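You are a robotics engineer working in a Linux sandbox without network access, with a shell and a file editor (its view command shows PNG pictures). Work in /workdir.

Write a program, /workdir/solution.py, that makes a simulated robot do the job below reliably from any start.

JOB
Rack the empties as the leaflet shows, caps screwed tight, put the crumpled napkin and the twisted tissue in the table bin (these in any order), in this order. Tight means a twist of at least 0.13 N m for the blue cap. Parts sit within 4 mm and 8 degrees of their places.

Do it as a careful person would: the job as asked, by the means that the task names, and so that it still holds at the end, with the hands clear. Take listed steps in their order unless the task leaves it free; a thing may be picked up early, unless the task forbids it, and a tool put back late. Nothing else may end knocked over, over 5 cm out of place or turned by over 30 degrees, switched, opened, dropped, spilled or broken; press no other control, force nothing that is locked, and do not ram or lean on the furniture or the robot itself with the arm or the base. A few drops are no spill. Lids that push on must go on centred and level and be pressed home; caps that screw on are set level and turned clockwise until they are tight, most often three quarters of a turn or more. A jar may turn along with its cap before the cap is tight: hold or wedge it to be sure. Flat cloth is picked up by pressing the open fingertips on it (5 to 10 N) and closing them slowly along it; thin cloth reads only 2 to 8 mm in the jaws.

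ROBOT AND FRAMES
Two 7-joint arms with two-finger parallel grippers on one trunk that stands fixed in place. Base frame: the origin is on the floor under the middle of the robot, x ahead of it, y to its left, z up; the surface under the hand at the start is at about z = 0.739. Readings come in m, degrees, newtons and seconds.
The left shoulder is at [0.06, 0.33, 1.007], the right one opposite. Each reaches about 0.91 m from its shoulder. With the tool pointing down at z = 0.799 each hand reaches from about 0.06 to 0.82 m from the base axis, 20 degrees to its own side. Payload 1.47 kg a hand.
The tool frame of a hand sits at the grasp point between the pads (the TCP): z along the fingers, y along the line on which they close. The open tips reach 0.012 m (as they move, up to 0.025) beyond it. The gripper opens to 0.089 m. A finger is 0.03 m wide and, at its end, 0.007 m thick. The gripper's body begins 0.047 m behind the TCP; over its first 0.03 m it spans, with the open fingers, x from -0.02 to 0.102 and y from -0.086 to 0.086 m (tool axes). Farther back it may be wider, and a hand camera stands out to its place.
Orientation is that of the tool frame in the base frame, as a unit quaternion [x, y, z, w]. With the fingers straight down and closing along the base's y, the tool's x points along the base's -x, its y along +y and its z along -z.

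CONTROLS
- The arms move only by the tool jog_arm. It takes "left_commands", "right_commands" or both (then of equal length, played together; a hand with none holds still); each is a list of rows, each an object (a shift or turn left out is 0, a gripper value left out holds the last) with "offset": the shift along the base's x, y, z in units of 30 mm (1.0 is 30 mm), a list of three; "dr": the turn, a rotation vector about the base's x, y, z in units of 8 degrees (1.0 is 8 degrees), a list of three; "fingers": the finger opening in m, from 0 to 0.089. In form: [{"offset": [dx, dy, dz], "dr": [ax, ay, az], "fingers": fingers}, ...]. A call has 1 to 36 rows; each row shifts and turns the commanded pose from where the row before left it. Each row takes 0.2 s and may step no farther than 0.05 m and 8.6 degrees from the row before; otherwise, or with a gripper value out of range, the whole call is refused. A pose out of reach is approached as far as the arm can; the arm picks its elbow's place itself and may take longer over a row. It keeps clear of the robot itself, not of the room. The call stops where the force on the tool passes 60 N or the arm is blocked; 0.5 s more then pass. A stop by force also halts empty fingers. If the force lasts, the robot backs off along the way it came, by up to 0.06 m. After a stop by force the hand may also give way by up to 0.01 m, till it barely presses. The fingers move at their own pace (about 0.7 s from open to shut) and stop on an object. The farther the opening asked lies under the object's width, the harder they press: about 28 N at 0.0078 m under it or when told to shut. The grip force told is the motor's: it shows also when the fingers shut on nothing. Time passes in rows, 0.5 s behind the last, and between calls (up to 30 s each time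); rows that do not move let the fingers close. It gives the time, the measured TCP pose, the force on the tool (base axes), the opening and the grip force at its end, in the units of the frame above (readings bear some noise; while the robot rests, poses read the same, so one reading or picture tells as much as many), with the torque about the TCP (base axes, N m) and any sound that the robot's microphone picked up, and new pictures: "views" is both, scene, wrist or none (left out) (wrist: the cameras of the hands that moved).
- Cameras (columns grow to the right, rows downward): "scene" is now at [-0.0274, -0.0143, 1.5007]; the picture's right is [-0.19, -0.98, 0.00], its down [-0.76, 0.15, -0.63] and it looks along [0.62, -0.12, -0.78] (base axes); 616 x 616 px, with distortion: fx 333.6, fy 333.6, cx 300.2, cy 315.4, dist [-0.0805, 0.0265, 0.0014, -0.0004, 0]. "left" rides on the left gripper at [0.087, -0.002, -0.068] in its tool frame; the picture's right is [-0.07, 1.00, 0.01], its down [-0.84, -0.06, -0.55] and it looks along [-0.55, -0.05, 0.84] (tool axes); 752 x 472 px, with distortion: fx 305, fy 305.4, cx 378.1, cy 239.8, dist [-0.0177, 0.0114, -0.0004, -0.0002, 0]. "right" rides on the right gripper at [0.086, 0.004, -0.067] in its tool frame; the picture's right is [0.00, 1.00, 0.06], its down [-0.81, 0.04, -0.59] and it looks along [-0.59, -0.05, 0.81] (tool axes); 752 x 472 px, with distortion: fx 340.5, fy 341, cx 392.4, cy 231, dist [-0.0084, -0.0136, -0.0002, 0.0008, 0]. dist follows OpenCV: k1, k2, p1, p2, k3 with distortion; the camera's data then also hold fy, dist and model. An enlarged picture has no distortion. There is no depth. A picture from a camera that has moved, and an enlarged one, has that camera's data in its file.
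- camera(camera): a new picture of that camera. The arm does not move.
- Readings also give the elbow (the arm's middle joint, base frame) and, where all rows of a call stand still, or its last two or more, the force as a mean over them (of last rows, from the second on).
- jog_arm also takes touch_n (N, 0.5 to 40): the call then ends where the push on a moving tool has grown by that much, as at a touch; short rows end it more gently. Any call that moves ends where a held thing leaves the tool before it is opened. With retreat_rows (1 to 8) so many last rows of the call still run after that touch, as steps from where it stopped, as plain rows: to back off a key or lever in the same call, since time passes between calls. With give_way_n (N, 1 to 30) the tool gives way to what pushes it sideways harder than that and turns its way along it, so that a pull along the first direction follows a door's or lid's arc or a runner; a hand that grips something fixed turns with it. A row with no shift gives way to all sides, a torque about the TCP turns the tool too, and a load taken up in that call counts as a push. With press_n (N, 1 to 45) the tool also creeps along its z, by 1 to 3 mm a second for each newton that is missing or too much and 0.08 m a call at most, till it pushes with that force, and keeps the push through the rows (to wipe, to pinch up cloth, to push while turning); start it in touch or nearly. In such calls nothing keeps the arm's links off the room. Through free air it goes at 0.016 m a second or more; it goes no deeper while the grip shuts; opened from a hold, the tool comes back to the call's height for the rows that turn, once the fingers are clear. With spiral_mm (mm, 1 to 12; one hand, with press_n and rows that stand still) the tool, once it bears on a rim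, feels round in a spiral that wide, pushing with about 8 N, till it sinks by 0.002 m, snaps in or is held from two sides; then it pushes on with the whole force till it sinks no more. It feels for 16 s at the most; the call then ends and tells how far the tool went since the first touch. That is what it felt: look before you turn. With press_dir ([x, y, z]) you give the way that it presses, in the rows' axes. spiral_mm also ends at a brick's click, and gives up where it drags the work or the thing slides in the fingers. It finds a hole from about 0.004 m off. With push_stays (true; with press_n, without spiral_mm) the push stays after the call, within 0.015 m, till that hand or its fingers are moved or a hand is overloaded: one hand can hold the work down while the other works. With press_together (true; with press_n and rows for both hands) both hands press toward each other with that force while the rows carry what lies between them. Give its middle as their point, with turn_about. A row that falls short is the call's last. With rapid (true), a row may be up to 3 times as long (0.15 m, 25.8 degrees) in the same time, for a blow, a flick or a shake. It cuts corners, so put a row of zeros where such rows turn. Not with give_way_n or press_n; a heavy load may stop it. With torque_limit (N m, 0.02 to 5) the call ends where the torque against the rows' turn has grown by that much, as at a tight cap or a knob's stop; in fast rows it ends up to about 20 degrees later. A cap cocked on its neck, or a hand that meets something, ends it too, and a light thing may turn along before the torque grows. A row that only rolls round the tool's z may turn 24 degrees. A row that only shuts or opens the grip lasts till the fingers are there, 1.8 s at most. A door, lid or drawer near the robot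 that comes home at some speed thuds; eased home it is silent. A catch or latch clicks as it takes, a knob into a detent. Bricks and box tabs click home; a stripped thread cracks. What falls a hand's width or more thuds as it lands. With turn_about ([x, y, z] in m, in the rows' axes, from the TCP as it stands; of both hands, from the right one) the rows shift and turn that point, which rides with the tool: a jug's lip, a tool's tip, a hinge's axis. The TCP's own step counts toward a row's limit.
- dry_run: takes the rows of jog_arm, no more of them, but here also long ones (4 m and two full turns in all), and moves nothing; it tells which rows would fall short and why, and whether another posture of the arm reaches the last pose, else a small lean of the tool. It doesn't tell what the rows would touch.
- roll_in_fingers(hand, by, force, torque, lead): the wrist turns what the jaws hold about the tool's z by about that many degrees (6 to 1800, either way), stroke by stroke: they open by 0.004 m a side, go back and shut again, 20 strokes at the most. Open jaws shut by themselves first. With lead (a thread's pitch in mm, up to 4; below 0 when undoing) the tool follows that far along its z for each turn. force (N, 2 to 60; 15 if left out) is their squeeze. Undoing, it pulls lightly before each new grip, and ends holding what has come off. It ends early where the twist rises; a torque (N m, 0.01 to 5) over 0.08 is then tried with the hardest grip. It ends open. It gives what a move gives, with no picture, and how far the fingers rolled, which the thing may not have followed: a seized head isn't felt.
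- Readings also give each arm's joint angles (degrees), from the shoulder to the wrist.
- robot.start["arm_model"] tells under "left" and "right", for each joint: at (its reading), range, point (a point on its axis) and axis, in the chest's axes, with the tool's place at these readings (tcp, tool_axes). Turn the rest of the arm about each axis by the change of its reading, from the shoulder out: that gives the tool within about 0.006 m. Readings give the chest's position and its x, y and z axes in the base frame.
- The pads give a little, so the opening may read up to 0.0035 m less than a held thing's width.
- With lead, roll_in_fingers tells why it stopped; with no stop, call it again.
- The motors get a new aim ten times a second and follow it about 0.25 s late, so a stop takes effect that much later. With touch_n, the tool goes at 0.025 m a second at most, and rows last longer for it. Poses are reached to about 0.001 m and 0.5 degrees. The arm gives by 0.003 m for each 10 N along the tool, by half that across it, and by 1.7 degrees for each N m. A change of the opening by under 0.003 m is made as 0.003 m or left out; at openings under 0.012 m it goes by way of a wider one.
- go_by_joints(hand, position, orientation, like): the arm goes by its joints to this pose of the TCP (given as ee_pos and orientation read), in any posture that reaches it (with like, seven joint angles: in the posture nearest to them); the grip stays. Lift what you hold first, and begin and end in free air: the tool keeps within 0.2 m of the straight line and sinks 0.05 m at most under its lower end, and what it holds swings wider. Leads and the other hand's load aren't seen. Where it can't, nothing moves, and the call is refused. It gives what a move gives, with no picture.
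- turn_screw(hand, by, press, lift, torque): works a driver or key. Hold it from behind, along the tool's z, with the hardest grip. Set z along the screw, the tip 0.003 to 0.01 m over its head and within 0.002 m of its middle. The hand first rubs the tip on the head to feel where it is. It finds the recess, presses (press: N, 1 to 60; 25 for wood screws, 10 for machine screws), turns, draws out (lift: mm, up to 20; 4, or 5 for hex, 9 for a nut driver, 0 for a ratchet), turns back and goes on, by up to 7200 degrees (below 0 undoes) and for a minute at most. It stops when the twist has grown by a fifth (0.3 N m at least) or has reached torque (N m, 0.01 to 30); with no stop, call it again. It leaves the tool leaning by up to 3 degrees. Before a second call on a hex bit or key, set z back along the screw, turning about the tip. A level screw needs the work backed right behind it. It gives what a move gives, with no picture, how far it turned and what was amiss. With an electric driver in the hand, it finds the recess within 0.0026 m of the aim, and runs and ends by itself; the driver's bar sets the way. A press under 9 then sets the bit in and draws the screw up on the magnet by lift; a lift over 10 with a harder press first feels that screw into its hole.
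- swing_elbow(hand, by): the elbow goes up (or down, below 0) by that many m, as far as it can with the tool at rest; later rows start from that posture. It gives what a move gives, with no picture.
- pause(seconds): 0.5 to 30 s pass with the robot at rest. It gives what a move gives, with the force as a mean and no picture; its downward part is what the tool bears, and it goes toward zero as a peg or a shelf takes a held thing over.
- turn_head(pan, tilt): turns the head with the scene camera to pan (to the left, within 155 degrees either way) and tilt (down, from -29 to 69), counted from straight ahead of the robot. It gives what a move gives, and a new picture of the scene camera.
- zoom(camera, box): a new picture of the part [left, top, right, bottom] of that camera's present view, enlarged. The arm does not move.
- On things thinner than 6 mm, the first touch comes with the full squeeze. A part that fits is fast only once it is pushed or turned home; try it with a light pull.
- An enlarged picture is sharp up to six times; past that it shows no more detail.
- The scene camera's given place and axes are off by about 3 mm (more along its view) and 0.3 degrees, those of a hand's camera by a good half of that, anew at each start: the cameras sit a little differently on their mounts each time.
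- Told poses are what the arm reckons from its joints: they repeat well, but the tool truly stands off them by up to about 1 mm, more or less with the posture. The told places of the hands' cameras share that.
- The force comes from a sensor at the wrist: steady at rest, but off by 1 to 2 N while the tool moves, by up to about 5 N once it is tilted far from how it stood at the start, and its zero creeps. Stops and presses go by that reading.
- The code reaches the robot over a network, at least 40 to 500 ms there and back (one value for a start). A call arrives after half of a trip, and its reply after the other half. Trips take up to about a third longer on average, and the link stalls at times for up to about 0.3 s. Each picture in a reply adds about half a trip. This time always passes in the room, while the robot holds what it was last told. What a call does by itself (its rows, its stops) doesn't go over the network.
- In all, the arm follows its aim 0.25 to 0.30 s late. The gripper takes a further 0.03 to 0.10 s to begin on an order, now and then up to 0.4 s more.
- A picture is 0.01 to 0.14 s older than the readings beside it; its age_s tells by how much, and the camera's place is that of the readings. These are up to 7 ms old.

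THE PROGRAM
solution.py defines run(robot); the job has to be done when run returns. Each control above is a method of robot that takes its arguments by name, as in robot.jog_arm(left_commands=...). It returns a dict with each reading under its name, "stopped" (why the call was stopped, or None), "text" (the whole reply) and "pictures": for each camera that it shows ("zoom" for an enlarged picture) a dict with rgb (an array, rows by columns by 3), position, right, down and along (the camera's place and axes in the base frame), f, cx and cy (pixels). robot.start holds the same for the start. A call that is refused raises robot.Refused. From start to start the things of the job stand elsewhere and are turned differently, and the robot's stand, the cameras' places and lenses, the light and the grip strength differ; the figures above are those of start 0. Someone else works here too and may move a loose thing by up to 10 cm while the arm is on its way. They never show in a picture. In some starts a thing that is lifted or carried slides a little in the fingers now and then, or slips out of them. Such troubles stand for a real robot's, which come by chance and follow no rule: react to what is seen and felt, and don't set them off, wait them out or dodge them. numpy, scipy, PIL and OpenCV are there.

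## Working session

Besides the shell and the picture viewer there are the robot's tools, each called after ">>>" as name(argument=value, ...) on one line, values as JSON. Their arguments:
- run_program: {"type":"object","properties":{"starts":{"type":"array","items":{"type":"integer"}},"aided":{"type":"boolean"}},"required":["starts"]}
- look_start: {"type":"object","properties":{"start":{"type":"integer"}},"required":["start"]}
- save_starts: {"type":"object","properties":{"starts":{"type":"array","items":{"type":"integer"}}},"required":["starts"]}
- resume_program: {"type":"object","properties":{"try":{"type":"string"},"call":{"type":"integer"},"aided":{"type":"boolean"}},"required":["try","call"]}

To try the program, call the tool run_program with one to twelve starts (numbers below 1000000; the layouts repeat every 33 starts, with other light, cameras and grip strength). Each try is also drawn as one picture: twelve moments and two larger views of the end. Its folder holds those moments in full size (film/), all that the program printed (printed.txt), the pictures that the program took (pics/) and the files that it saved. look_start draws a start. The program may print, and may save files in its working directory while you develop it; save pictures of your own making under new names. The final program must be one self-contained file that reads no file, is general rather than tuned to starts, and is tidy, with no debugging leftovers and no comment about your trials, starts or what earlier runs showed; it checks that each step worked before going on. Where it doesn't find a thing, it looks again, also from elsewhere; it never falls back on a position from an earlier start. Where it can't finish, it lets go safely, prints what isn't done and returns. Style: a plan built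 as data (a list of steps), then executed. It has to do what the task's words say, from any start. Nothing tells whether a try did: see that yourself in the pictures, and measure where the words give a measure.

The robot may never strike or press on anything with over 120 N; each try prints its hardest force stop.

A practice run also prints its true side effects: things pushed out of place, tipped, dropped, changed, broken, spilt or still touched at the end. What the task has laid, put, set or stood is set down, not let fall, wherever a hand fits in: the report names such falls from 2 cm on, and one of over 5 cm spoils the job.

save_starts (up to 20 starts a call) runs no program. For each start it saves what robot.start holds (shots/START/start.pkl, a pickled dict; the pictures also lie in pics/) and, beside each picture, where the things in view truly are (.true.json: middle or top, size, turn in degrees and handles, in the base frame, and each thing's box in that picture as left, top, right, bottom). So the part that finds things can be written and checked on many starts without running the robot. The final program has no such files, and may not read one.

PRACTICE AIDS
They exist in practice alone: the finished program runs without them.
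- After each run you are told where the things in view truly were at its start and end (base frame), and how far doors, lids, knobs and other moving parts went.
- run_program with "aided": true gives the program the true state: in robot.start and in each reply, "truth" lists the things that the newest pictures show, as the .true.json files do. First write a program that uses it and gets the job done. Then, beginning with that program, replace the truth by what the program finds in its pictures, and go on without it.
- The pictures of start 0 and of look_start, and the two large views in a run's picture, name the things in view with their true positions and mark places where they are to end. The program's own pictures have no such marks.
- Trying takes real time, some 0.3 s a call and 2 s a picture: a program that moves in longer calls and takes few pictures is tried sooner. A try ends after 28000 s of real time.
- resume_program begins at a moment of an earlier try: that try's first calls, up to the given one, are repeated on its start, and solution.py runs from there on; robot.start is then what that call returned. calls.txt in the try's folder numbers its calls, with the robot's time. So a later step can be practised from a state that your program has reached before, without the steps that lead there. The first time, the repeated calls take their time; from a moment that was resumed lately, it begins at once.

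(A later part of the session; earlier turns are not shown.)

```bash
cd /workdir; cat src/30_plan.py
```

```text
# ---------------------------------------------------------------------------------------------
# Choosing grasps and routes
# ---------------------------------------------------------------------------------------------

FAR = 0.03          # clearances beyond this do not matter
TALLEST = 0.21      # nothing that may have been moved stands higher than this
TIGHT = 0.0015      # the least clearance for a slow, straight approach
TIPPING = (57, -31)     # the tilts between which a cap is tipped by a quarter turn
SPARE = 0.0015      # kept in hand while planning, so that a plan holds when things sit a little differently


@dataclass(eq=False)
class Limb:
    """A stretch of the arm that is at rest."""
    start: np.ndarray
    end: np.ndarray
    radius: float

    def skin(self):
        ball = self.radius * unit(np.array([d for d in product((-1, 0, 1), repeat=3) if any(d)]))
        return np.vstack([self.start + ball, self.end + ball])

    def distance(self, points):
        run = self.end - self.start
        nearest = self.start + np.clip((points - self.start) @ run / (run @ run), 0, 1)[..., None] * run
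        return np.linalg.norm(points - nearest, axis=-1) - self.radius


def nearest_body(points, bodies, far=FAR):
    """The least distance from these bodies over the last axis of points."""
    least = np.full(points.shape[:-1], far)
    for body in bodies:
        skin = body.skin()
        near = np.all((points > skin.min(0) - far) & (points < skin.max(0) + far), axis=-1)
        least[near] = np.minimum(least[near], body.distance(points[near]))
    return least.min(-1)


def lookout(table, side):
    """Where a hand waits: high above the table, its camera on its own half of it."""
    away = table.point(-0.2, 0.45 if side == "left" else -0.45) - SHOULDER[side]
    yaw = angle_of(away)
    x, y, _ = SHOULDER[side] + 0.35 * bearing(yaw)
    return np.array([x, y, 1.30, yaw, 27 + np.degrees(np.arctan2(np.hypot(*away[:2]) - 0.35, 0.68))])


class Space:
    """The room that one arm moves in while the other waits."""

    def __init__(self, world, side, without=None, spare=0.0):
        self.side, self.table, self.setbacks, self.spare = side, world.table, world.setbacks, spare
        other = SIDES[side == "left"]
        waiting = lookout(world.table, other)
        *_, elbow, wrist = posture(other, waiting)
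        self.bodies = [body for body in world.bodies() if body is not without]
        self.bodies += [Limb(elbow, wrist, 0.07), Limb(wrist, waiting[:3], 0.11)]

    def clearance(self, poses, opening, load=None, between_fingers=None):
        """How clear hand, forearm and load keep in each pose; -1 where the arm does not reach it."""
        slack, _, elbow, wrist = posture(self.side, poses)
        able = slack > 3 * self.spare - 0.010
        fingers, rest = (to_base(poses[able], cloud) for cloud in hand_points(round(opening * 1000)))
        forearm = elbow[able][:, None] + np.linspace(0.3, 1, 6)[:, None] * (wrist - elbow)[able][:, None]
        if load:
            fingers = np.concatenate([fingers, to_base(poses[able], load.skin())], axis=1)
        hand, floor = np.concatenate([fingers, rest], axis=1), self.table.centre[2]
        clear = np.full(len(poses), -1.0)
        clear[able] = np.min([
            nearest_body(hand, self.bodies),
            nearest_body(rest, [between_fingers] if between_fingers else []) + 0.004,
            nearest_body(forearm, self.bodies, 0.1) - 0.07,
            np.minimum(self.table.distance(hand).min(-1), self.table.distance(forearm).min(-1) - 0.07),
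            np.minimum(rest[..., 2].min(-1) - 0.004, fingers[..., 2].min(-1) + 0.015) - floor], axis=0)
        return clear - self.spare

    def column_clearance(self, poses, opening, rise, between_fingers=None):
        """The least clearance on the way straight down to each pose from this far above."""
        column = poses[:, None] + np.linspace(0, rise, 4)[:, None] * [0, 0, 1, 0, 0]
        able = posture(self.side, column)[0].min(-1) > 4 * self.spare - 0.006
        clear = np.full(len(poses), -1.0)
        clear[able] = self.clearance(column[able].reshape(-1, 5), opening, None, between_fingers).reshape(-1, 4).min(-1)
        return clear

    def windings(self, poses):
        """These poses with their yaw counted in each way that the last joint might allow, clockwise."""
        poses = np.vstack([poses + [0, 0, 0, turn, 0] for turn in (-360, 0, 360)])
        poses = poses[np.abs(poses[:, 3] - angle_of(poses[:, :3] - SHOULDER[self.side])) < 200]
        return poses[np.argsort(-poses[:, 3], kind="stable")]

    def novelty(self, poses):
        """A liking for some yaws and tilts that shifts with each setback, so that no attempt repeats the last."""
        phases = np.radians(poses[:, 3:] * [1, 6] + self.setbacks * np.array([137, 100]))
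        return 0.25 * min(self.setbacks, 4) * np.cos(phases).sum(1)

    def best_pose(self, poses, opening, rise, between_fingers=None, least=TIGHT):
        """The pose that is best come down on from this far above, and its merit."""
        poses = self.windings(poses)
        clear = self.column_clearance(poses, opening, rise, between_fingers)
        merit = np.interp(clear, [TIGHT, 0.007, 0.018], [-6, -2, 0]) - (posture(self.side, poses)[1] / 140) ** 2
        merit = np.where(clear >= least, merit + self.novelty(poses), -np.inf)
        return poses[np.argmax(merit)] if clear.max() >= least else None, merit.max()

    def viewpoints(self, target, span):
        """Clear poses from which the hand's camera looks at a point from this far."""
        yaw, tilt = (grid.ravel() for grid in np.meshgrid(ALL_ROUND, (0.0, 15.0, 30.0, 45.0, 60.0)))
        sight = np.array([0.087, 0.0, -0.068]) + span * np.array([-0.45, 0.0, 0.89])
        poses = self.windings(np.column_stack([target - tool_axes(yaw, tilt) @ sight, yaw, tilt]))
        return poses[(self.clearance(poses, WIDE_OPEN) >= FAR) & (posture(self.side, poses)[0] > 0)]

    def waypoints(self, start, goal, laden):
        """Poses that a route may turn at: above its ends, nearer to the shoulder and round about it."""
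        shoulder, nodes = SHOULDER[self.side], [] if laden else [lookout(self.table, self.side)]
        tilts = {start[4], goal[4]} | (set() if laden else {20.0})
        for end in (start, goal):
            ahead, span = float(angle_of(end[:3] - shoulder)), gap(end, shoulder)
            places = [(0, min(span, most)) for most in (span, 0.60, 0.52, 0.42)] + [(-14, span), (14, span)]
            for (swing, reach), yaw, tilt, height in product(places, {start[3], goal[3], ahead}, tilts,
                                                             (0, 0.12, 0.19, 0.25, 0.32, 0.40)):
                x, y, _ = shoulder + reach * bearing(ahead + swing)
                nodes.append([x, y, max(end[2], self.table.centre[2] + height), yaw, tilt])
        return np.unique(np.round(nodes, 4), axis=0)

    def route(self, start, goal, opening, load=None):
        """The corners of a clear way between two poses, as high and with as wide a berth as can be had; or None."""
        ends = np.array([start, goal])
        at_ends = self.clearance(ends, opening, load)

        def snag(berth, a, b):
            poses = between(a, b, 0.012, 6.0)
            away = np.linalg.norm((poses[:, None] - ends) * [1, 1, 1, 0.001, 0.001], axis=-1)
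            needed = np.where(away < 0.1, at_ends - 0.002 + 0.12 * away, berth).min(-1, initial=berth)
            for first in range(min(len(poses), 3)):
                lacking = needed[first::3] - self.clearance(poses[first::3], opening, load)
                if lacking.max() > 0:
                    return poses[first::3][np.argmax(lacking)]
            return None

        if at_ends[1] < 0:
            return None
        nodes = self.waypoints(start, goal, bool(load))
        clear = self.clearance(nodes, opening, load)
        for berth in (0.028, 0.015, 0.006):
            free = np.vstack([ends, nodes[clear > berth]])
            lowest = to_base(free, load.skin() if load else np.array([fingertip(opening) * UP]))[..., 2].min(-1)
            way = best_way(free, np.maximum(self.table.centre[2] + TALLEST - lowest, 0), partial(snag, berth))
            if way is not None:
                return way
        return None


def best_way(nodes, depths, snag):
    """The corners of a short way from the first node to the second that shuns going across at some depth.

    Legs are tried as they come up: snag tells where one is blocked. Legs that pass near a snag are tried last.
    """
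    legs = (nodes[:, None] - nodes) * [1, 1, 1, 0.002, 0.002]
    across = np.linalg.norm(legs * [1, 1, 0, 1, 1], axis=-1)
    cost = 0.05 + np.linalg.norm(legs, axis=-1) + 12 * across * (depths[:, None] + depths)
    passed = set()
    for _ in range(400):
        before, path = dijkstra(cost, indices=1, return_predecessors=True)[1], [0]
        if before[0] < 0:
            break
        while path[-1] != 1:
            path.append(before[path[-1]])
        for leg in zip(path, path[1:]):
            if leg not in passed and (pose := snag(*nodes[list(leg)])) is not None:
                cost[leg] = cost[leg[::-1]] = np.inf
                sights = unit((nodes - pose) * [1, 1, 1, 0.0003, 0.001])
                cost += 0.3 * (sights @ sights.T < -0.9)
                break
            passed.add(leg)
        else:
            return nodes[path[1:]]
    return None


def pose_with(load, foot, yaws, tilt=None):
    """The poses that bring a load's foot to a point, one for each yaw; the load upright unless a tilt is given."""
    yaws = np.atleast_1d(yaws)
    if tilt is None:
        tilt = np.degrees(np.arctan2(load.axis[0], -load.axis[2]))
    return np.column_stack([foot - tool_axes(yaws, tilt) @ load.foot, yaws, np.full(len(yaws), tilt)])


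@dataclass
class Grasp:
    """A way to hold a thing: where it then is in the tool frame, and the poses that take it so."""
    tilt: float         # the tool's tilt at which the thing stands upright
    load: Thing
    poses: np.ndarray
    width: float
    squeeze: float
    rise: float         # from this far above, the fingers are clear of the thing
    merit: float
    slid: object = 0.0  # how the thing has moved in the fingers since

    @property
    def opening(self):
        return min(self.width + (0.026 if self.load.kind.name == "paper" else 0.018), WIDE_OPEN)

    @property
    def release(self):
        """The opening at which the thing is let go."""
        return self.width + (0.004 if self.load.kind.name == "paper" else 0.010)


def grasp_of(thing, tilt, skew=0.0):
    """The grasp in which a thing stands upright when the tool has this tilt. A paper may be taken askew."""
    t = np.radians(tilt)
    up = np.array([np.sin(t), 0, -np.cos(t)])
    merit = -(tilt / 30) ** 2 * (1 if tilt > 0 else 3) - (skew / 18) ** 2
    width = 2 * thing.profile[1].max()
    if thing.kind.name == "paper":
        foot = np.array([0, 0, fingertip(PAPER_PINCH)]) - (0.002 + 0.016 * abs(np.sin(t))) * up
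        load = Thing(thing.kind, foot, up, np.array([2 * PAPER_MIDDLE, thing.height / 2]))
        yaws = angle_of(thing.axis) + np.unique([-skew, skew, 180 - skew, 180 + skew])
        poses = pose_with(load, thing.middle - PAPER_MIDDLE * UP, yaws)
        return Grasp(tilt, load, poses, width, width - PAPER_PINCH, 0.065, merit)
    if not thing.toppled:
        x = -0.012 * np.sin(t)
        level = max(thing.height - thing.kind.bite, 0.0025 + (0.016 - abs(x)) * abs(np.sin(t)))
        width = 2 * thing.radius(np.linspace(level, thing.height)).max()
        load = replace(thing, foot=np.array([x, 0, fingertip(width)]) - level * up, axis=up)
        poses = pose_with(load, thing.foot, ALL_ROUND)
        return Grasp(tilt, load, poses, width, thing.kind.squeeze[0], thing.height - level + 0.035, merit)
    grip = np.array([0, 0, fingertip(width) - (0.004 if thing.kind.name == "cap" else 0.014)])
    load = replace(thing, foot=grip - 0.58 * thing.height * up, axis=up)
    yaw, slant = angle_of(thing.axis), thing.slant
    poses = np.vstack([pose_with(load, thing.foot, yaw, tilt - slant), pose_with(load, thing.foot, yaw + 180, tilt + slant)])
    return Grasp(tilt, load, poses, width, thing.kind.squeeze[1], 0.08, -((abs(tilt) - 0.6 * slant) / 30) ** 2)


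def picks(world, thing, to_stand=True):
    """Each way to take a thing, so as to stand it up or only to move it: the space, the grasp, the pose, their merit."""
    tilts = (0, 8, 16, 24, 32, 40, 48, 56, -10, -20, -30)
    if thing.toppled:
        tilts = (-75, -65, -55, -45, -33, -15, 10, 28, 45, 57, 65, 75) if to_stand else (-125, -105, -90, -75, -60, 75, 90, 105, 120)
    spaces = [Space(world, side, thing, SPARE) for side in SIDES]
    for skew, tilt, space in product((0, 12, 24, 36) if thing.kind.name == "paper" else [0], tilts, spaces):
        grasp = grasp_of(thing, float(tilt), skew)
        pose, merit = space.best_pose(grasp.poses, grasp.opening, grasp.rise, thing)
        if pose is not None:
            yield space, grasp, pose, grasp.merit + merit


@dataclass
class Stand:
    """A landing: the thing is to stand upright on a point, come down on from some way above."""
    foot: np.ndarray
    rise: float = 0.05
    gently = 0.006      # the last stretch, where a touch is expected

    def pose(self, space, grasp):
        """The best pose to let go in, and its merit."""
        stood = replace(grasp.load, foot=self.foot, axis=UP)
        return space.best_pose(pose_with(grasp.load, self.foot, ALL_ROUND), grasp.release,
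                               max(self.rise, grasp.rise - 0.015), stood)

    def aim(self, arm):
        """The pose that an arm above it has to go down to."""
        return pose_with(arm.load, self.foot, arm.pose[3])[0]


class Lay(Stand):
    """A landing on which a toppled thing is to lie again."""

    def __init__(self, lying):
        super().__init__(lying.foot)
        self.lying = lying

    def pose(self, space, grasp):
        return space.best_pose(grasp_of(self.lying, grasp.tilt).poses, grasp.release, grasp.rise, self.lying)

    def aim(self, arm):
        return pose_with(arm.load, self.foot, *arm.pose[3:])[0]


class Neck(Stand):
    """A landing on a bottle's neck, from where the hand can turn clockwise as far as may be."""
    gently = CAP_SEATED + 0.005

    def stroke(self, space, grasp):
        """The poses of the longest turn round the neck."""
        poses = space.windings(pose_with(grasp.load, self.foot, ALL_ROUND))
        free = (space.column_clearance(poses, grasp.opening, self.rise) > 0.008) & (posture(space.side, poses)[0] > 0.01)
        first, last, _ = best_run(np.where(free, 1.0, -100.0))
        return poses[first:last]

    def pose(self, space, grasp):
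        poses = self.stroke(space, grasp)
        return (poses[0], -20 / len(poses)) if len(poses) > 4 else (None, -np.inf)


@dataclass
class Drop:
    """A landing inside the bin, as far down as the hand fits with room to spare."""
    foot: np.ndarray
    height: float
    rise: float = 0.10

    def pose(self, space, grasp):
        for depth in (0.030, 0.020, 0.010, 0.0):
            poses = np.array([[*(self.foot + (self.height - depth) * UP), yaw, tilt]
                              for yaw in ALL_ROUND[::2] for tilt in (0, 15, 30, 45)])
            poses[:, :3] -= 0.015 * tool_axes(poses[:, 3], poses[:, 4])[..., 2] * [1, 1, 0]
            pose, merit = space.best_pose(poses, grasp.release, self.rise, least=0.008)
            if pose is not None:
                return pose, merit / 3 + 100 * (depth - 0.03)
        return None, -np.inf


def landing_of(world, step):
    if step.thing == "paper":
        return Drop(world.bin.foot, world.bin.height)
    return Neck(world.racked(step).foot, 0.04) if step.thing == "cap" else Stand(world.racked(step).foot, 0.06)


@dataclass
class Transfer:
    """How one hand takes a thing and brings it to a landing."""
    side: str
    thing: Thing
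    grasp: Grasp
    pick: np.ndarray
    landing: object


def best_transfer(world, things, landing):
    """The best way to bring one of these things to a landing, or None."""
    found, best = [], -np.inf
    for thing in things:
        for space, grasp, pick, taking in picks(world, thing, not isinstance(landing, Lay)):
            place, leaving = landing.pose(space, grasp) if taking > best - 1.5 else (None, 0)
            if place is not None:
                best = max(best, taking + leaving)
                found.append((taking + leaving, space, place, Transfer(space.side, thing, grasp, pick, landing)))
    for _, space, place, transfer in sorted(found, key=lambda entry: -entry[0])[:4]:
        grasp = transfer.grasp
        if space.route(raised(transfer.pick, grasp.rise), raised(place, landing.rise), grasp.width, grasp.load) is not None:
            return transfer
    return None


def free_spots(world, origin, goal, without=None, count=12):
    """Points of the table with room round them, those on the way from an origin to a goal first."""
    spots = world.table.grid(0.025)[3:-3, 3:-3].reshape(-1, 3)
    others = [body for body in world.bodies() if body is not without]
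    room = nearest_body(spots[:, None] + np.array([0.01, 0.03, 0.12])[:, None] * UP, others, 0.11)
    reach = np.sort([np.linalg.norm((spots - shoulder)[:, :2], axis=1) for shoulder in SHOULDER.values()], axis=0)
    detour = np.linalg.norm(spots - origin, axis=1) + np.linalg.norm(spots - goal, axis=1)
    merit = np.where((room > 0.05) & (reach[0] < 0.66) & (reach[0] > 0.36),
                     10 * room - 0.5 * detour - 2 * np.maximum(reach[1] - 0.66, 0), -np.inf)
    for _ in range(count):
        spot = spots[np.argmax(merit)]
        if np.isfinite(merit.max()):
            yield spot
        merit[np.linalg.norm(spots - spot, axis=1) < 0.2 / np.sqrt(count)] = -np.inf


def relay(world, thing, onward=None):
    """A way to set a thing down on a free spot; if a landing is given, one from which it can go on to that."""
    for spot in free_spots(world, thing.middle, onward.foot if onward else thing.middle, thing if onward else None):
        stood = thing.set_down(spot)
        transfer = best_transfer(world, [thing], Stand(spot))
        if transfer and (onward is None or best_transfer(world.after(thing, stood), [stood], onward)):
            return transfer
    return None


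def turn_round(world, thing):
    """A way to lay a toppled thing on a free spot, turned so that a hand can stand it up from there."""
    for spot, turn in product(free_spots(world, thing.middle, thing.middle, thing), (0, 60, -60)):
        lying = thing.laid_down(spot, angle_of(spot) + turn)
        transfer = best_transfer(world, [thing], Lay(lying))
        if transfer and relay(world.after(thing, lying), lying):
            return transfer
    return None


def tipping_pose(cap, yaw, tilt, offset, height):
    """The pose that has a cap's middle this high above its spot, held at the fingers' very ends and this far off centre."""
    pivot = np.array([offset, 0, fingertip(2 * cap.radius(0)) - 0.002])
    return np.array([*(cap.at(height) - tool_axes(yaw, tilt) @ pivot), yaw, tilt])


def room_to_tip(world, holder, grasp, origin):
    """A free spot where the holder can set down a cap, and the side and yaw of a hand that can tip it there."""
    for spot, side in product(free_spots(world, origin, origin, count=60), SIDES):
        cap, space = grasp.load.set_down(spot), Space(world, side, spare=SPARE)
        yaws = angle_of(spot - SHOULDER[side]) + np.arange(-140.0, 141.0, 7.0)
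        sweeps = [[tipping_pose(cap, yaw, tilt, -0.005, 0.012) for tilt in np.linspace(*TIPPING, 5)] for yaw in yaws]
        fit = space.column_clearance(np.vstack(sweeps), grasp.opening, 0.05).reshape(len(yaws), -1).min(1) > 0
        ease = np.where(fit, posture(side, np.array(sweeps))[0].min(1), -1)
        if fit.any() and Stand(spot).pose(Space(world, holder), grasp)[0] is not None:
            return spot, side, yaws[np.argmax(ease)]
    raise Setback("there is no room to turn the cap over")


def next_transfer(world, name, landing):
    """What to move next so that a thing of this name gets to its landing: the thing, or what hems it in."""
    things = [thing for thing in world.loose if thing.kind.name == name]
    transfer = best_transfer(world, [thing for thing in things if not thing.toppled], landing)
    for thing in things:
        transfer = transfer or (any(picks(world, thing)) and relay(world, thing, landing))
    for thing in things if not transfer else ():
        transfer = transfer or (thing.toppled and turn_round(world, thing))
        neighbours = [other for other in world.loose if other is not thing and gap(other.middle, thing.middle) < 0.16]
        neighbours.sort(key=lambda other: (not any(picks(world.after(other), thing)), gap(other.middle, thing.middle)))
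        for other in neighbours:
            transfer = transfer or relay(world, other)
    return transfer or None
```

```bash
cd /workdir; cat src/40_arms.py; sed -n 1,250p src/50_job.py
```

```text
# ---------------------------------------------------------------------------------------------
# The arms
# ---------------------------------------------------------------------------------------------

FAINT, FIRM = 0.35, 2.5     # grip forces: the least that is no noise, and one at which a touch shifts no load


class Link:
    """The robot and its latest readings."""

    def __init__(self, robot):
        self.robot = robot
        self.readings = dict(robot.start)

    def call(self, control, **arguments):
        try:
            reply = getattr(self.robot, control)(**arguments)
        except self.robot.Refused as refusal:
            raise Setback(f"{control} was refused: {refusal}") from refusal
        self.readings.update(reply)
        return reply


class Arm:
    def __init__(self, link, side):
        self.link = link
        self.side = side
        self.grasp = None       # how it holds what it holds
        self.way_out = None     # while it is down among things: the opening that frees it, and the height to rise to

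    def read(self, name):
        return np.array(self.link.readings[f"{self.side}_{name}"])

    @property
    def frame(self):
        return self.read("ee_pos"), Rotation.from_quat(self.read("orientation")).as_matrix()

    @property
    def opening(self):
        return float(self.read("grip_width"))

    @property
    def firm(self):
        return self.read("finger_force") > FIRM

    @property
    def load(self):
        return self.grasp and self.grasp.load

    @property
    def held(self):
        """The load as it is placed in the room."""
        return carried(self.load, *self.frame)

    @property
    def pose(self):
        """The measured pose, its yaw counted on from the last joint so that it never wraps."""
        place, axes = self.frame
        roll = self.read("joint angles")[6] * (1 if self.side == "left" else -1)
        guess = angle_of(place - SHOULDER[self.side]) + roll
        yaw = guess + wrap(angle_of(axes[:, 1]) + 90.0 - guess)
        return np.array([*place, yaw, np.degrees(np.arctan2(axes[2, 0], axes[:, 0] @ bearing(yaw)))])

    def parts(self, camera):
        """Points that outline each part of the arm that this camera may have in view."""
        place, axes = self.frame
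        hand = [place + corners_of(part) @ axes.T for part in hand_parts(self.opening)]
        if camera == self.side:
            return hand[:4]
        shoulder = SHOULDER[self.side]
        joints = [shoulder - 0.27 * UP, shoulder, self.read("elbow"), place - 0.27 * axes[:, 2]]
        return hand + [Limb(a, b, 0.085).skin() for a, b in zip(joints, joints[1:])]

    def jog(self, rows, **options):
        """Play rows; returns why they were stopped, if they were."""
        for first in range(0, len(rows), 36):
            reply = self.link.call("jog_arm", **{f"{self.side}_commands": rows[first:first + 36]}, **options)
            if reply["stopped"]:
                return reply["stopped"]
        return None

    def move(self, goal, step=0.03, **options):
        """Go straight to a pose."""
        here, axes, rows = self.pose, self.frame[1], []
        for pose in between(here, goal, step, 7.0):
            following = tool_axes(*pose[3:])
            spin = Rotation.from_matrix(following @ axes.T).as_rotvec(degrees=True)
            spin /= max(np.linalg.norm(spin) / 8.4, 1.0)
            rows.append({"offset": ((pose[:3] - here[:3]) / 0.03).tolist(), "dr": (spin / 8.0).tolist()})
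            here, axes = pose, following
        return self.jog(rows, **options)

    def is_at(self, pose, within):
        """Whether it is within this distance of a pose; a degree counts as two millimetres."""
        return np.linalg.norm((self.pose - pose) * [1, 1, 1, 0.001, 0.002]) < within

    def reach(self, pose, within=0.0008):
        """Go straight to a pose through free air, and make sure of being there."""
        for _ in range(3):
            if self.is_at(pose, within):
                return
            stopped = self.move(pose)
            if stopped and not ("left the tool" in stopped and self.holds()):
                raise Setback(stopped)
        if not self.is_at(pose, within + 0.002):
            raise Setback(f"the {self.side} arm fell short of its aim")

    def travel(self, corners):
        """Follow a route, keeping the elbow up as the route has it."""
        for corner in corners:
            for pose in between(self.pose, corner, 0.18, 70.0):
                self.reach(pose, 0.008)
                if np.linalg.norm(self.read("elbow") - posture(self.side, self.pose)[2]) > 0.05:
                    self.link.call("swing_elbow", hand=self.side, by=0.2)

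    def feel_down(self, pose, force, step):
        """Go down to a pose till the tool touches; returns how far above the pose it stopped."""
        self.move(pose, step, touch_n=force)
        return self.pose[2] - pose[2]

    def twist(self, centre, angle, press, torque):
        """Turn clockwise round an upright axis while pressing down; returns how far, and whether it met the torque."""
        before, count = self.pose, int(np.ceil(angle / 5.0))
        stopped = self.jog([{"dr": [0.0, 0.0, -float(angle) / count / 8.0]}] * count, torque_limit=torque,
                           turn_about=((centre - before[:3]) * [1, 1, 0]).tolist(), press_n=press, press_dir=[0, 0, -1])
        if stopped and "torque" not in stopped:
            raise Setback(stopped)
        return before[3] - self.pose[3], bool(stopped)

    def grip(self, opening):
        if abs(opening - self.opening) > 0.001:
            self.jog([{"fingers": float(opening)}] * 3)

    def forces(self, count):
        """Up to so many readings of the grip force, which flickers while it is light."""
        for index in range(count):
            if index:
                self.link.call("pause", seconds=0.5)
            yield float(self.read("finger_force"))

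    def holds(self):
        return any(force > FAINT for force in self.forces(8))

    def pinch(self, grasp):
        """Take hold of a thing just firmly enough.

        Jaws that close well under the width of a thin wall crush it, so they come a little closer at each go.
        """
        for go in range(12):
            opening, enough = grasp.width - grasp.squeeze - 0.0005 * go, max(grasp.load.kind.hold - 0.1 * go, 0.6)
            self.grip(max(self.opening, opening + 0.005))
            self.grip(opening)
            if self.firm or sum(takewhile(lambda force: force > FAINT, self.forces(4))) / 4 > enough:
                return
        raise Setback(f"the fingers missed the {grasp.load.kind.name}")

    def let_go(self):
        self.grip(self.grasp.release)
        self.grasp = None

    def back_out(self):
        """Rise straight up from among the things."""
        if self.way_out:
            opening, height = self.way_out
            if not self.grasp:
                self.grip(max(opening, self.opening))
            self.reach(raised(self.pose, max(height - self.pose[2], 0)), 0.004)
            self.way_out = None


# ---------------------------------------------------------------------------------------------
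# Looking and getting about
# ---------------------------------------------------------------------------------------------

class Surveyor:
    """The robot as it looks over the table and moves its arms above it."""
    STRIPS = {"scene": ((-1, -0.3), (-0.35, 0.35), (0.3, 1)), "left": ((-0.25, 0.9),), "right": ((-0.9, 0.25),)}

    def __init__(self, robot):
        self.link = Link(robot)
        self.arms = {side: Arm(self.link, side) for side in SIDES}
        self.cameras = {name: Camera(np.array([3, 3, 5, 5, 5, 5]) * (0.001 if name == "scene" else 0.0006))
                        for name in self.STRIPS}
        self.world = World(None)

    def look(self, camera, box=None):
        if box:
            picture = self.link.call("zoom", camera=camera, box=box)["pictures"]["zoom"]
        else:
            picture = self.link.call("camera", camera=camera)["pictures"][camera]
        return View(self.cameras[camera], picture, [part for arm in self.arms.values() for part in arm.parts(camera)])

    def steer(self, arm, pose):
        """Take an arm to a pose by a clear route."""
        if not arm.is_at(pose, 0.008):
            corners = Space(self.world, arm.side).route(arm.pose, pose, arm.opening, arm.load)
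            if corners is None:
                raise Setback(f"there is no clear way for the {arm.side} arm")
            arm.travel(corners)

    def park(self, but=None):
        """Take the arms to their lookouts, the lower one first."""
        for arm in sorted(self.arms.values(), key=lambda arm: arm.pose[2]):
            if arm is not but:
                self.steer(arm, lookout(self.world.table, arm.side))

    def go(self, arm, pose, opening=None):
        """Take an arm to a pose with the other one out of the way; an empty hand arrives with this opening."""
        self.park(but=arm)
        if opening:
            arm.grip(min(opening, arm.opening))
        self.steer(arm, pose)
        if opening:
            arm.grip(opening)

    def raise_hands(self):
        """Lift both hands out of the head's view, well above anything that may stand on a table."""
        for side, arm in self.arms.items():
            y = 0.3 if side == "left" else -0.3
            for pose in (raised(arm.pose, max(1.14 - arm.pose[2], 0)), [0.4, y, 1.18, 0, 0], [0.4, y, 1.3, 0, 45]):
                arm.move(np.array(pose, float))

    def look_from(self, side, pose):
        """A picture by a hand's camera from a pose, or from as near to it as the arm gets."""
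        with suppress(Setback):
            self.go(self.arms[side], pose, WIDE_OPEN)
        return self.look(side)

    def look_round(self):
        """Pictures of the table from above, part by part."""
        views, table = [], self.world.table
        for side, wides in (("left", (0.65, 0.2)), ("right", (-0.6, -0.2))):
            for wide, deep in product(wides, (-0.6, 0.0)):
                poses = Space(self.world, side).viewpoints(table.point(deep, wide), 0.47)
                poses = poses[(poses[:, 2] > table.centre[2] + 0.31) & (np.abs(posture(side, poses)[1]) < 15)]
                if len(poses):
                    views.append(self.look_from(side, poses[np.argmin(np.abs(poses[:, 4] - 30))]))
        return views

    def survey(self, thorough=False):
        """Look over the table and bring what is known of it up to date; returns the pictures."""
        wholes, views, table = [], self.look_round() if thorough else [], self.world.table
        self.park()
        for arm in self.arms.values():
            arm.grip(WIDE_OPEN)
        for camera, strips in self.STRIPS.items():
            wholes.append(self.look(camera))
            for strip in strips:
                corners = table.point([-1, -1, 0.6, 0.6], strip * 2)
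                views.append(self.look(camera, wholes[-1].box_round(np.vstack([corners, corners[2:] + 0.12 * UP]))))
        locate_fixtures(self.world, wholes, views + wholes[1:])
        take_stock(self.world, views + wholes[1:])
        return views + wholes[1:]

    def touch_table(self):
        """Find the table's level by a light touch on a free spot."""
        for spot, arm in product(free_spots(self.world, self.world.caddy.place, self.world.caddy.place),
                                 self.arms.values()):
            poses = np.array([[*(spot + fingertip(0.02) * UP), yaw, 0] for yaw in ALL_ROUND])
            pose, _ = Space(self.world, arm.side).best_pose(poses, 0.02, 0.10, least=0.012)
            if pose is not None:
                self.go(arm, raised(pose, 0.10), 0.02)
                arm.way_out = 0.02, arm.pose[2]
                arm.feel_down(raised(pose, 0.012), 4.0, 0.005)
                above = arm.feel_down(raised(pose, -0.012), 3.0, 0.001) - 0.012
                arm.back_out()
                if abs(above) < 0.010:
                    self.world.table.centre[2] = self.world.caddy.place[2] = spot[2] + above
                    return
        raise Setback("the table was not felt where it is seen")

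    def true_up_cameras(self):
        """Learn how the cameras sit on their mounts, from the caddy as seen from several sides."""
        caddy, views = self.world.caddy, []
        for side in SIDES:
            poses = Space(self.world, side).viewpoints(caddy.point([0, 0, Caddy.TOP]), 0.28)
            for roll in (-90, 0, 90) if len(poses) else ():
                pose = poses[np.argmin(np.abs(posture(side, poses)[1] - roll) + np.abs(poses[:, 4] - 30 * (roll == 0)))]
                views.append(self.look_from(side, pose))
        self.park()
        views.append(self.look("scene", self.look("scene").box_round(caddy.point(caddy.face(0.03)))))
        for view in views:
            view.cover([body for body in self.world.bodies() if isinstance(body, Thing)])
        self.world.caddy = align_cameras(views, caddy, [0.01, 0.01, 0.0003, 3, 0.03], (0.008, *FINE, 0.001))


# ---------------------------------------------------------------------------------------------
# Doing the job
# ---------------------------------------------------------------------------------------------

ATTEMPTS = 7
CAP_TORQUE = 0.22       # N m, well over the twist that counts as tight
HOME = 0.008            # a load that stops higher than this above its landing has met a rim
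# Where to try next then, in millimetres toward the camera's side and across.
NUDGES = ((0, 0), (-2, 0), (2, 0), (-1, 1.7), (-1, -1.7), (1, 1.7), (1, -1.7), (-4, 0), (4, 0),
          (-3, 1.7), (-3, -1.7), (3, 1.7), (3, -1.7), (0, 3.5), (0, -3.5))


class Job(Surveyor):
    brought = None      # the last step whose thing has been brought to its place

    def carry_out(self, step):
        """Do a step, taking stock anew after each setback; returns whether it is done."""
        for attempt in range(ATTEMPTS):
            self.world.setbacks = attempt
            try:
                if attempt:
                    self.free_hands()
                    self.look_again(attempt)
                getattr(self, step.action)(step)
            except Setback as setback:
                print(f"{step}: {setback}")
            else:
                self.world.done.append(step)
                return True
        return False

    def look_again(self, attempt):
        """Take stock anew, every other time from elsewhere."""
        if self.world.caddy:
            self.survey(thorough=attempt % 2 == 0)
        else:
            self.link.call("turn_head", pan=8.0 * (attempt - 1) * (-1) ** attempt, tilt=50.0)

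    def free_hands(self):
        """Back out from among the things, and set down what a hand still holds."""
        for arm in self.arms.values():
            arm.grasp = arm.grasp if arm.holds() else None
            arm.back_out()
            if arm.grasp:
                self.check_load(arm)
                here, space = arm.held.foot, Space(self.world, arm.side)
                landings = [landing for landing in map(Stand, free_spots(self.world, here, here))
                            if landing.pose(space, arm.grasp)[0] is not None]
                if not landings:
                    raise Setback("there is no free spot to set the load down on")
                self.set_aside(arm, landings[0])

    def put_down_here(self):
        """Lower what a hand still holds till it touches, and let go."""
        for arm in self.arms.values():
            if arm.grasp:
                arm.way_out = arm.grasp.release, arm.pose[2]
                lowest = arm.held.skin()[:, 2].min()
                arm.feel_down(raised(arm.pose, self.world.level - lowest), 3.0, 0.003)
                arm.let_go()
                arm.back_out()

    def wind_up(self):
        """If the job is not finished, let go safely and tell what is left."""
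        if left := [step for step in PLAN if step not in self.world.done]:
            for tidy_up in (self.free_hands, self.put_down_here, self.park) if self.world.caddy else ():
                try:
                    tidy_up()
                except Setback as setback:
                    print(setback)
            print("Not done:", "; ".join(map(str, left)))

    # The steps of the plan

    def get_bearings(self, _):
        """Find the table and all that is on it, its exact level, and how the cameras sit."""
        if not self.world.caddy:
            self.raise_hands()
            self.world.table = find_table(self.look("scene"), ROUGH_LEVEL)
            self.survey()
        if self.world.missing() or not self.world.bin:
            raise Setback("not all things are to be seen")
        self.touch_table()
        self.true_up_cameras()
        self.survey()

    def free_the_hemmed_in(self, _):
        """Set aside what the hands could no longer get at once the caddy has filled."""
        for index, step in enumerate(PLAN):
            later = replace(self.world, loose=[], done=PLAN[:index])
            for thing in list(self.world.loose):
                if thing.kind.name == step.thing and not any(picks(later, thing)):
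                    if transfer := relay(self.world, thing):
                        self.set_aside(self.take(transfer), transfer.landing)

    def rack(self, step):
        """Stand a thing in its hole."""
        if self.is_there(step):
            return
        arm = self.fetch(step)
        self.bring_home(arm, landing_of(self.world, step), partial(self.find_hole, step))
        arm.let_go()
        arm.back_out()
        if not self.sits(step, self.look(arm.side)):
            raise Setback("it does not sit in its hole")

    def screw_on(self, step):
        """Set a cap level on its bottle and turn it tight."""
        if self.is_there(step):
            arm = self.regrip_cap(step)
            self.tighten(arm)
        else:
            arm = self.fetch(step)
            if is_mouth_up(self.check_load(arm), arm.held):
                self.turn_over(arm)
                raise Setback("the cap lay mouth up")
            self.bring_home(arm, landing_of(self.world, step), partial(self.find_neck, step))
            turned = self.tighten(arm)
            if turned < 150:
                arm.move(pose_with(arm.load, arm.held.foot, arm.pose[3] + min(turned, 40))[0])
                raise Setback("the cap jammed before it had run down its thread")
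        arm.let_go()
        arm.back_out()
        if not self.sits(step, self.look(arm.side)):
            raise Setback("the cap is not on its bottle")

    def throw_away(self, step):
        """Lower a paper into the bin and let it go there."""
        if self.world.missing()["paper"] and self.world.setbacks > 1 and self.brought is step:
            print("The paper has left the hand, and is no longer on the table")
            return
        arm, world, self.brought = self.fetch(step), self.world, step
        for _ in range(2):
            landing = landing_of(world, step)
```

```bash
cd /workdir; sed -n 251,560p src/50_job.py
```

```text
            pose = self.hover(arm, landing)
            self.spot(arm, world.bin, 0.012)
            if gap(world.bin.foot, landing.foot) < 0.002:
                break
        arm.way_out = arm.grasp.release, arm.pose[2]
        if arm.feel_down(pose, 4.0, 0.005) > 0.02:
            raise Setback("the hand met something above the bin")
        grasp = arm.grasp
        arm.let_go()
        arm.grip(PAPER_PINCH)
        if arm.holds():
            arm.grasp = grasp
            raise Setback("the paper clings to the fingers")
        arm.way_out = PAPER_PINCH, arm.way_out[1]
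        arm.back_out()
        self.spot(arm, world.bin, 0.012)

    def look_it_over(self, _):
        """With the hands clear, see that all is in the caddy and that no paper has missed the bin."""
        views, world = self.survey(), self.world
        for thing in world.in_caddy():
            for view in views:
                view.cover_before(thing, world.bodies())
            share, seen = edge_share(views, thing, 0.002)
            if seen > 0.7 and share < thing.kind.distinct - 0.08:
                raise Setback(f"a {thing.kind.name} is not in its place")
        if stray := search(views, world, "paper"):
            world.loose.append(stray)
        if any(thing.kind.name == "paper" for thing in world.loose):
            self.throw_away(Step("throw_away", "paper"))
            raise Setback("a paper was still on the table")

    # Taking things

    def fetch(self, step):
        """Get a step's thing into a hand that can bring it to its landing, by way of the table if need be."""
        for _ in range(5):
            if not self.world.bin or all(thing.kind.name != step.thing for thing in self.world.loose):
                raise Setback("not all things are to be seen")
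            landing = landing_of(self.world, step)
            transfer = next_transfer(self.world, step.thing, landing)
            if transfer is None:
                break
            arm = self.take(transfer)
            if transfer.landing is landing:
                return arm
            self.set_aside(arm, transfer.landing)
        raise Setback("no hand can bring it to its place")

    def spot(self, arm, thing, spread):
        """Bring a thing's place up to date from a hand's camera."""
        view = self.look(arm.side)
        view.cover_before(thing, self.world.bodies())
        found = find_close(view, thing, spread, 0.04 * min(self.world.setbacks, 3))
        if found is None:
            self.world.loose = [other for other in self.world.loose if other is not thing]
            raise Setback(f"the {thing.kind.name} is not where it was")
        thing.foot, thing.axis = found.foot, found.axis

    def take(self, transfer):
        """Come down on a thing as it is seen from just above, grip it and lift it; returns the arm."""
        arm, thing, grasp, pick = self.arms[transfer.side], transfer.thing, transfer.grasp, transfer.pick
        space, paper = Space(self.world, arm.side, thing), thing.kind.name == "paper"
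        for _ in range(3):
            self.go(arm, raised(pick, grasp.rise), grasp.opening)
            self.spot(arm, thing, 0.024)
            if paper:
                break
            grasp = grasp_of(thing, grasp.tilt)
            poses = space.windings(grasp.poses)
            pick = poses[np.argmin(np.abs(poses[:, 3] - pick[3]))]
            if space.column_clearance(pick[None], grasp.opening, grasp.rise, thing)[0] < TIGHT:
                raise Setback(f"there is no room for the hand at the {thing.kind.name}")
            if arm.is_at(raised(pick, grasp.rise), 0.012):
                break
        arm.reach(raised(pick, grasp.rise), 0.0012)
        arm.way_out = grasp.opening, arm.pose[2]
        if arm.feel_down(pick, 4.0, 0.005) > 0.004:
            raise Setback(f"the hand met something above the {thing.kind.name}")
        if paper:
            arm.grip(PAPER_PINCH)
        else:
            self.close_on(arm, thing, grasp)
        if not arm.holds():
            raise Setback(f"the fingers missed the {thing.kind.name}")
        arm.grasp = grasp
        self.world.loose.remove(thing)
        arm.back_out()
        self.check_load(arm)
        return arm

    def close_on(self, arm, thing, grasp):
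        """Take hold of a round thing after a last look at it, and note where it then is between the pads."""
        before = thing.middle
        self.spot(arm, thing, 0.008)
        if gap(before, thing.middle) > 0.006:
            raise Setback(f"the {thing.kind.name} has moved")
        arm.pinch(grasp)
        grasp.load.foot += (as_load(thing, *arm.frame).middle - grasp.load.middle) * [1, 0, 1]

    def check_load(self, arm):
        """Make sure that a hand still holds its load, and see how it sits there; returns the picture."""
        if not arm.holds():
            raise Setback(f"the {arm.load.kind.name} has slipped out of the hand")
        if arm.load.kind.name == "paper":
            return None
        view = self.look(arm.side)
        load = find_load(view, arm.load, *arm.frame)
        arm.grasp = replace(arm.grasp, load=load, slid=arm.grasp.slid + load.middle - arm.load.middle)
        return view

    # Setting things down

    def hover(self, arm, landing):
        """Bring a load above its landing; returns the pose to let go in."""
        pose, _ = landing.pose(Space(self.world, arm.side), arm.grasp)
        if pose is None:
            raise Setback("as it sits in the hand, it can't be brought to its place")
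        self.go(arm, raised(pose, landing.rise))
        return pose

    def line_up(self, arm, landing, locate):
        """Hold a load upright over its landing as both are seen from there; returns the pose to go down to."""
        for _ in range(4):
            view = self.check_load(arm)
            if locate:
                if np.linalg.norm(arm.grasp.slid) > 0.016:
                    raise Setback("it has slid too far in the fingers")
                landing = locate(arm, view)
            aim = landing.aim(arm)
            if arm.is_at(raised(aim, landing.rise), 0.012):
                return aim
            self.hover(arm, landing)
        raise Setback("it can't be lined up with its place")

    def bring_home(self, arm, landing, locate=None):
        """Lower a load till it rests on its landing, which locate finds anew in each picture."""
        self.hover(arm, landing)
        for nudges in (NUDGES[:1], NUDGES[:7], NUDGES):
            aim = self.line_up(arm, landing, locate)
            arm.reach(raised(aim, landing.rise))
            arm.way_out = arm.grasp.release, aim[2] + max(landing.rise, arm.grasp.rise - 0.015)
            if self.feel_home(arm, aim, landing, nudges):
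                return
            self.check_load(arm)
            if arm.held.foot[2] < landing.foot[2] + 0.7 * HOME:
                return
            arm.reach(raised(aim, landing.rise), 0.004)
            arm.way_out = None
        raise Setback("it does not go all the way down")

    def feel_home(self, arm, aim, landing, nudges):
        """Go down at each of these nudges from an aim in turn; returns whether the load was felt to go home."""
        touch = 2.8 if arm.firm else 1.4
        for index, (toward, across) in enumerate(nudges):
            pose = aim + [*(toward * bearing(aim[3]) + across * bearing(aim[3] + 90)) / 1000, 0, 0]
            if index:
                arm.move(raised(arm.pose, 0.005))
                arm.move(raised(pose, arm.pose[2] - pose[2]))
            if arm.feel_down(raised(pose, landing.gently), touch, 0.003) < 0.002:
                above = arm.feel_down(raised(pose, -0.010), touch, 0.001) - 0.010
                if above < HOME:
                    return above > -0.008
        return False

    def set_aside(self, arm, landing):
        """Set a load down on a free spot of the table."""
        load = arm.load
        self.bring_home(arm, landing)
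        arm.let_go()
        arm.back_out()
        if load.kind.name == "paper":
            load = replace(load, scale=np.array([2 * load.scale[1], 0.02]))
        self.world.loose.append(landing.lying if isinstance(landing, Lay) else load.set_down(landing.foot, arm.pose[3]))

    def find_hole(self, step, arm, view):
        """The landing in a hole of the caddy, as a picture shows it."""
        self.brought = step
        view.cover([arm.held, *(body for body in self.world.bodies() if isinstance(body, Thing))])
        caddy, share = follow_caddy([view], self.world.caddy, FINE)
        if share < 0.4:
            raise Setback("the caddy is not where it was")
        self.world.caddy = caddy
        return landing_of(self.world, step)

    def inspect(self, step):
        """A close picture of a step's place."""
        thing = self.world.racked(step)
        top = thing.at(thing.height)
        side = min(SIDES, key=lambda side: gap(SHOULDER[side], top))
        space = Space(self.world, side)
        poses = space.viewpoints(top, 0.24)
        if not len(poses):
            raise Setback("there is no room to look at its place")
        strain = np.abs(posture(side, poses)[1]) + np.abs(poses[:, 4] - 60)
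        return self.look_from(side, poses[np.argmax(space.novelty(poses) - strain / 100)])

    def sits(self, step, view):
        """A step's thing, if a picture shows it in its place."""
        thing = self.world.racked(step)
        view.cover_before(thing, self.world.bodies())
        found, share = find_near([view], thing, 0.004)
        return found if share > thing.kind.distinct - 0.02 * self.world.setbacks else None

    def is_there(self, step):
        """Whether a step's thing, brought to its place and not seen on the table since, has stayed there."""
        return self.brought is step and self.world.missing()[step.thing] and self.sits(step, self.inspect(step))

    # Caps

    def turn_over(self, arm):
        """Set down a cap that is held mouth up; tip it onto its edge, and on onto its mouth."""
        grasp, (high, low) = arm.grasp, TIPPING
        spot, side, yaw = room_to_tip(self.world, arm.side, grasp, arm.held.foot)
        self.set_aside(arm, Stand(spot))
        arm, cap = self.arms[side], self.world.loose[-1]
        pose = partial(tipping_pose, cap, yaw)
        self.go(arm, pose(high, 0, 0.055), grasp.opening)
        self.spot(arm, cap, 0.016)
        flat, on_edge = cap.height / 2, cap.radius(0)
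        for offset, before, after in ((-0.010, flat, on_edge), (0.0, on_edge, flat + 0.003)):
            arm.way_out = grasp.opening, self.world.level + 0.08
            arm.reach(pose(high, offset, 0.03))
            arm.feel_down(pose(high, offset, before), 3.0, 0.003)
            arm.pinch(grasp)
            for tilt in TIPPING:
                arm.reach(pose(tilt, offset, 0.03))
            arm.feel_down(pose(low, offset, after), 3.0, 0.002)
            arm.grip(grasp.opening)
            arm.reach(pose(low, offset, 0.03), 0.002)
        arm.back_out()

    def find_neck(self, step, arm, view):
        """The landing on a bottle's neck, as a picture shows it. A tilted hand draws back to see past its cap."""
        self.brought = step
        bottle, above = replace(self.world.racked(replace(step, thing="bottle")), kind=NECK), arm.pose
        if above[4] > 12:
            arm.move(above - [*bearing(above[3]) * above[4] / 1000, 0, 0])
            view = self.look(arm.side)
        view.cover([arm.held])
        arm.reach(above, 0.002)
        found = find_close(view, bottle, 0.006, 0.15)
        if found is None:
            raise Setback("the bottle is not where it was")
        landing = landing_of(self.world, step)
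        return replace(landing, foot=landing.foot + found.foot - bottle.foot)

    def regrip_cap(self, step):
        """Take hold of a cap that is on its bottle already; returns the arm."""
        cap, landing = self.world.racked(step), landing_of(self.world, step)
        ways = [(side, grasp_of(cap, tilt)) for side in SIDES for tilt in (0.0, 12.0, 24.0, 36.0)]
        side, grasp = max(ways, key=lambda way: landing.pose(Space(self.world, way[0]), way[1])[1] + way[1].merit)
        arm, (pose, _) = self.arms[side], landing.pose(Space(self.world, side), grasp)
        if pose is None:
            raise Setback("no hand can turn the cap")
        self.go(arm, raised(pose, landing.rise), grasp.opening)
        pose = pose_with(grasp.load, (self.sits(step, self.look(side)) or cap).foot, pose[3])[0]
        arm.reach(raised(pose, landing.rise))
        arm.way_out = grasp.opening, arm.pose[2]
        if arm.feel_down(pose, 4.0, 0.005) > 0.004:
            raise Setback("the hand met something above the cap")
        arm.pinch(grasp)
        arm.grasp = grasp
        return arm

    def tighten(self, arm):
        """Turn the held cap, stroke by stroke, till it twice resists with the full torque; returns how far it went.

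        The press holds the bottle against the caddy's floor; it grows where the bottle turns along.
        """
        grasp, turned, stops = arm.grasp, 0.0, 0
        centre = arm.held.foot
        stroke = Neck(centre, 0.0).stroke(Space(self.world, arm.side), grasp)[:, 3]
        first, last = arm.pose[3], stroke.min(initial=arm.pose[3] - 40)
        while stops < 2:
            if turned > 1400:
                raise Setback("the cap does not come tight")
            if arm.pose[3] - last < 20:
                centre[2] = arm.held.foot[2]
                arm.let_go()
                for pose in pose_with(grasp.load, centre, np.linspace(arm.pose[3], first, int((first - last) / 45) + 2)[1:]):
                    arm.reach(pose, 0.003)
                arm.reach(pose)
                arm.pinch(grasp)
                arm.grasp = grasp
            press = float(np.interp(turned, [150, 250, 650, 1000], [6, 20, 20, 38]))
            angle, resisted = arm.twist(centre, min(arm.pose[3] - last, 140), press, CAP_TORQUE)
            turned, stops = turned + angle, (stops * (angle < 30) + 1) * resisted
        return turned


def run(robot):
    job = Job(robot)
    try:
        for step in PLAN:
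            if not job.carry_out(step):
                break
            print("Done:", step)
    finally:
        job.wind_up()
```

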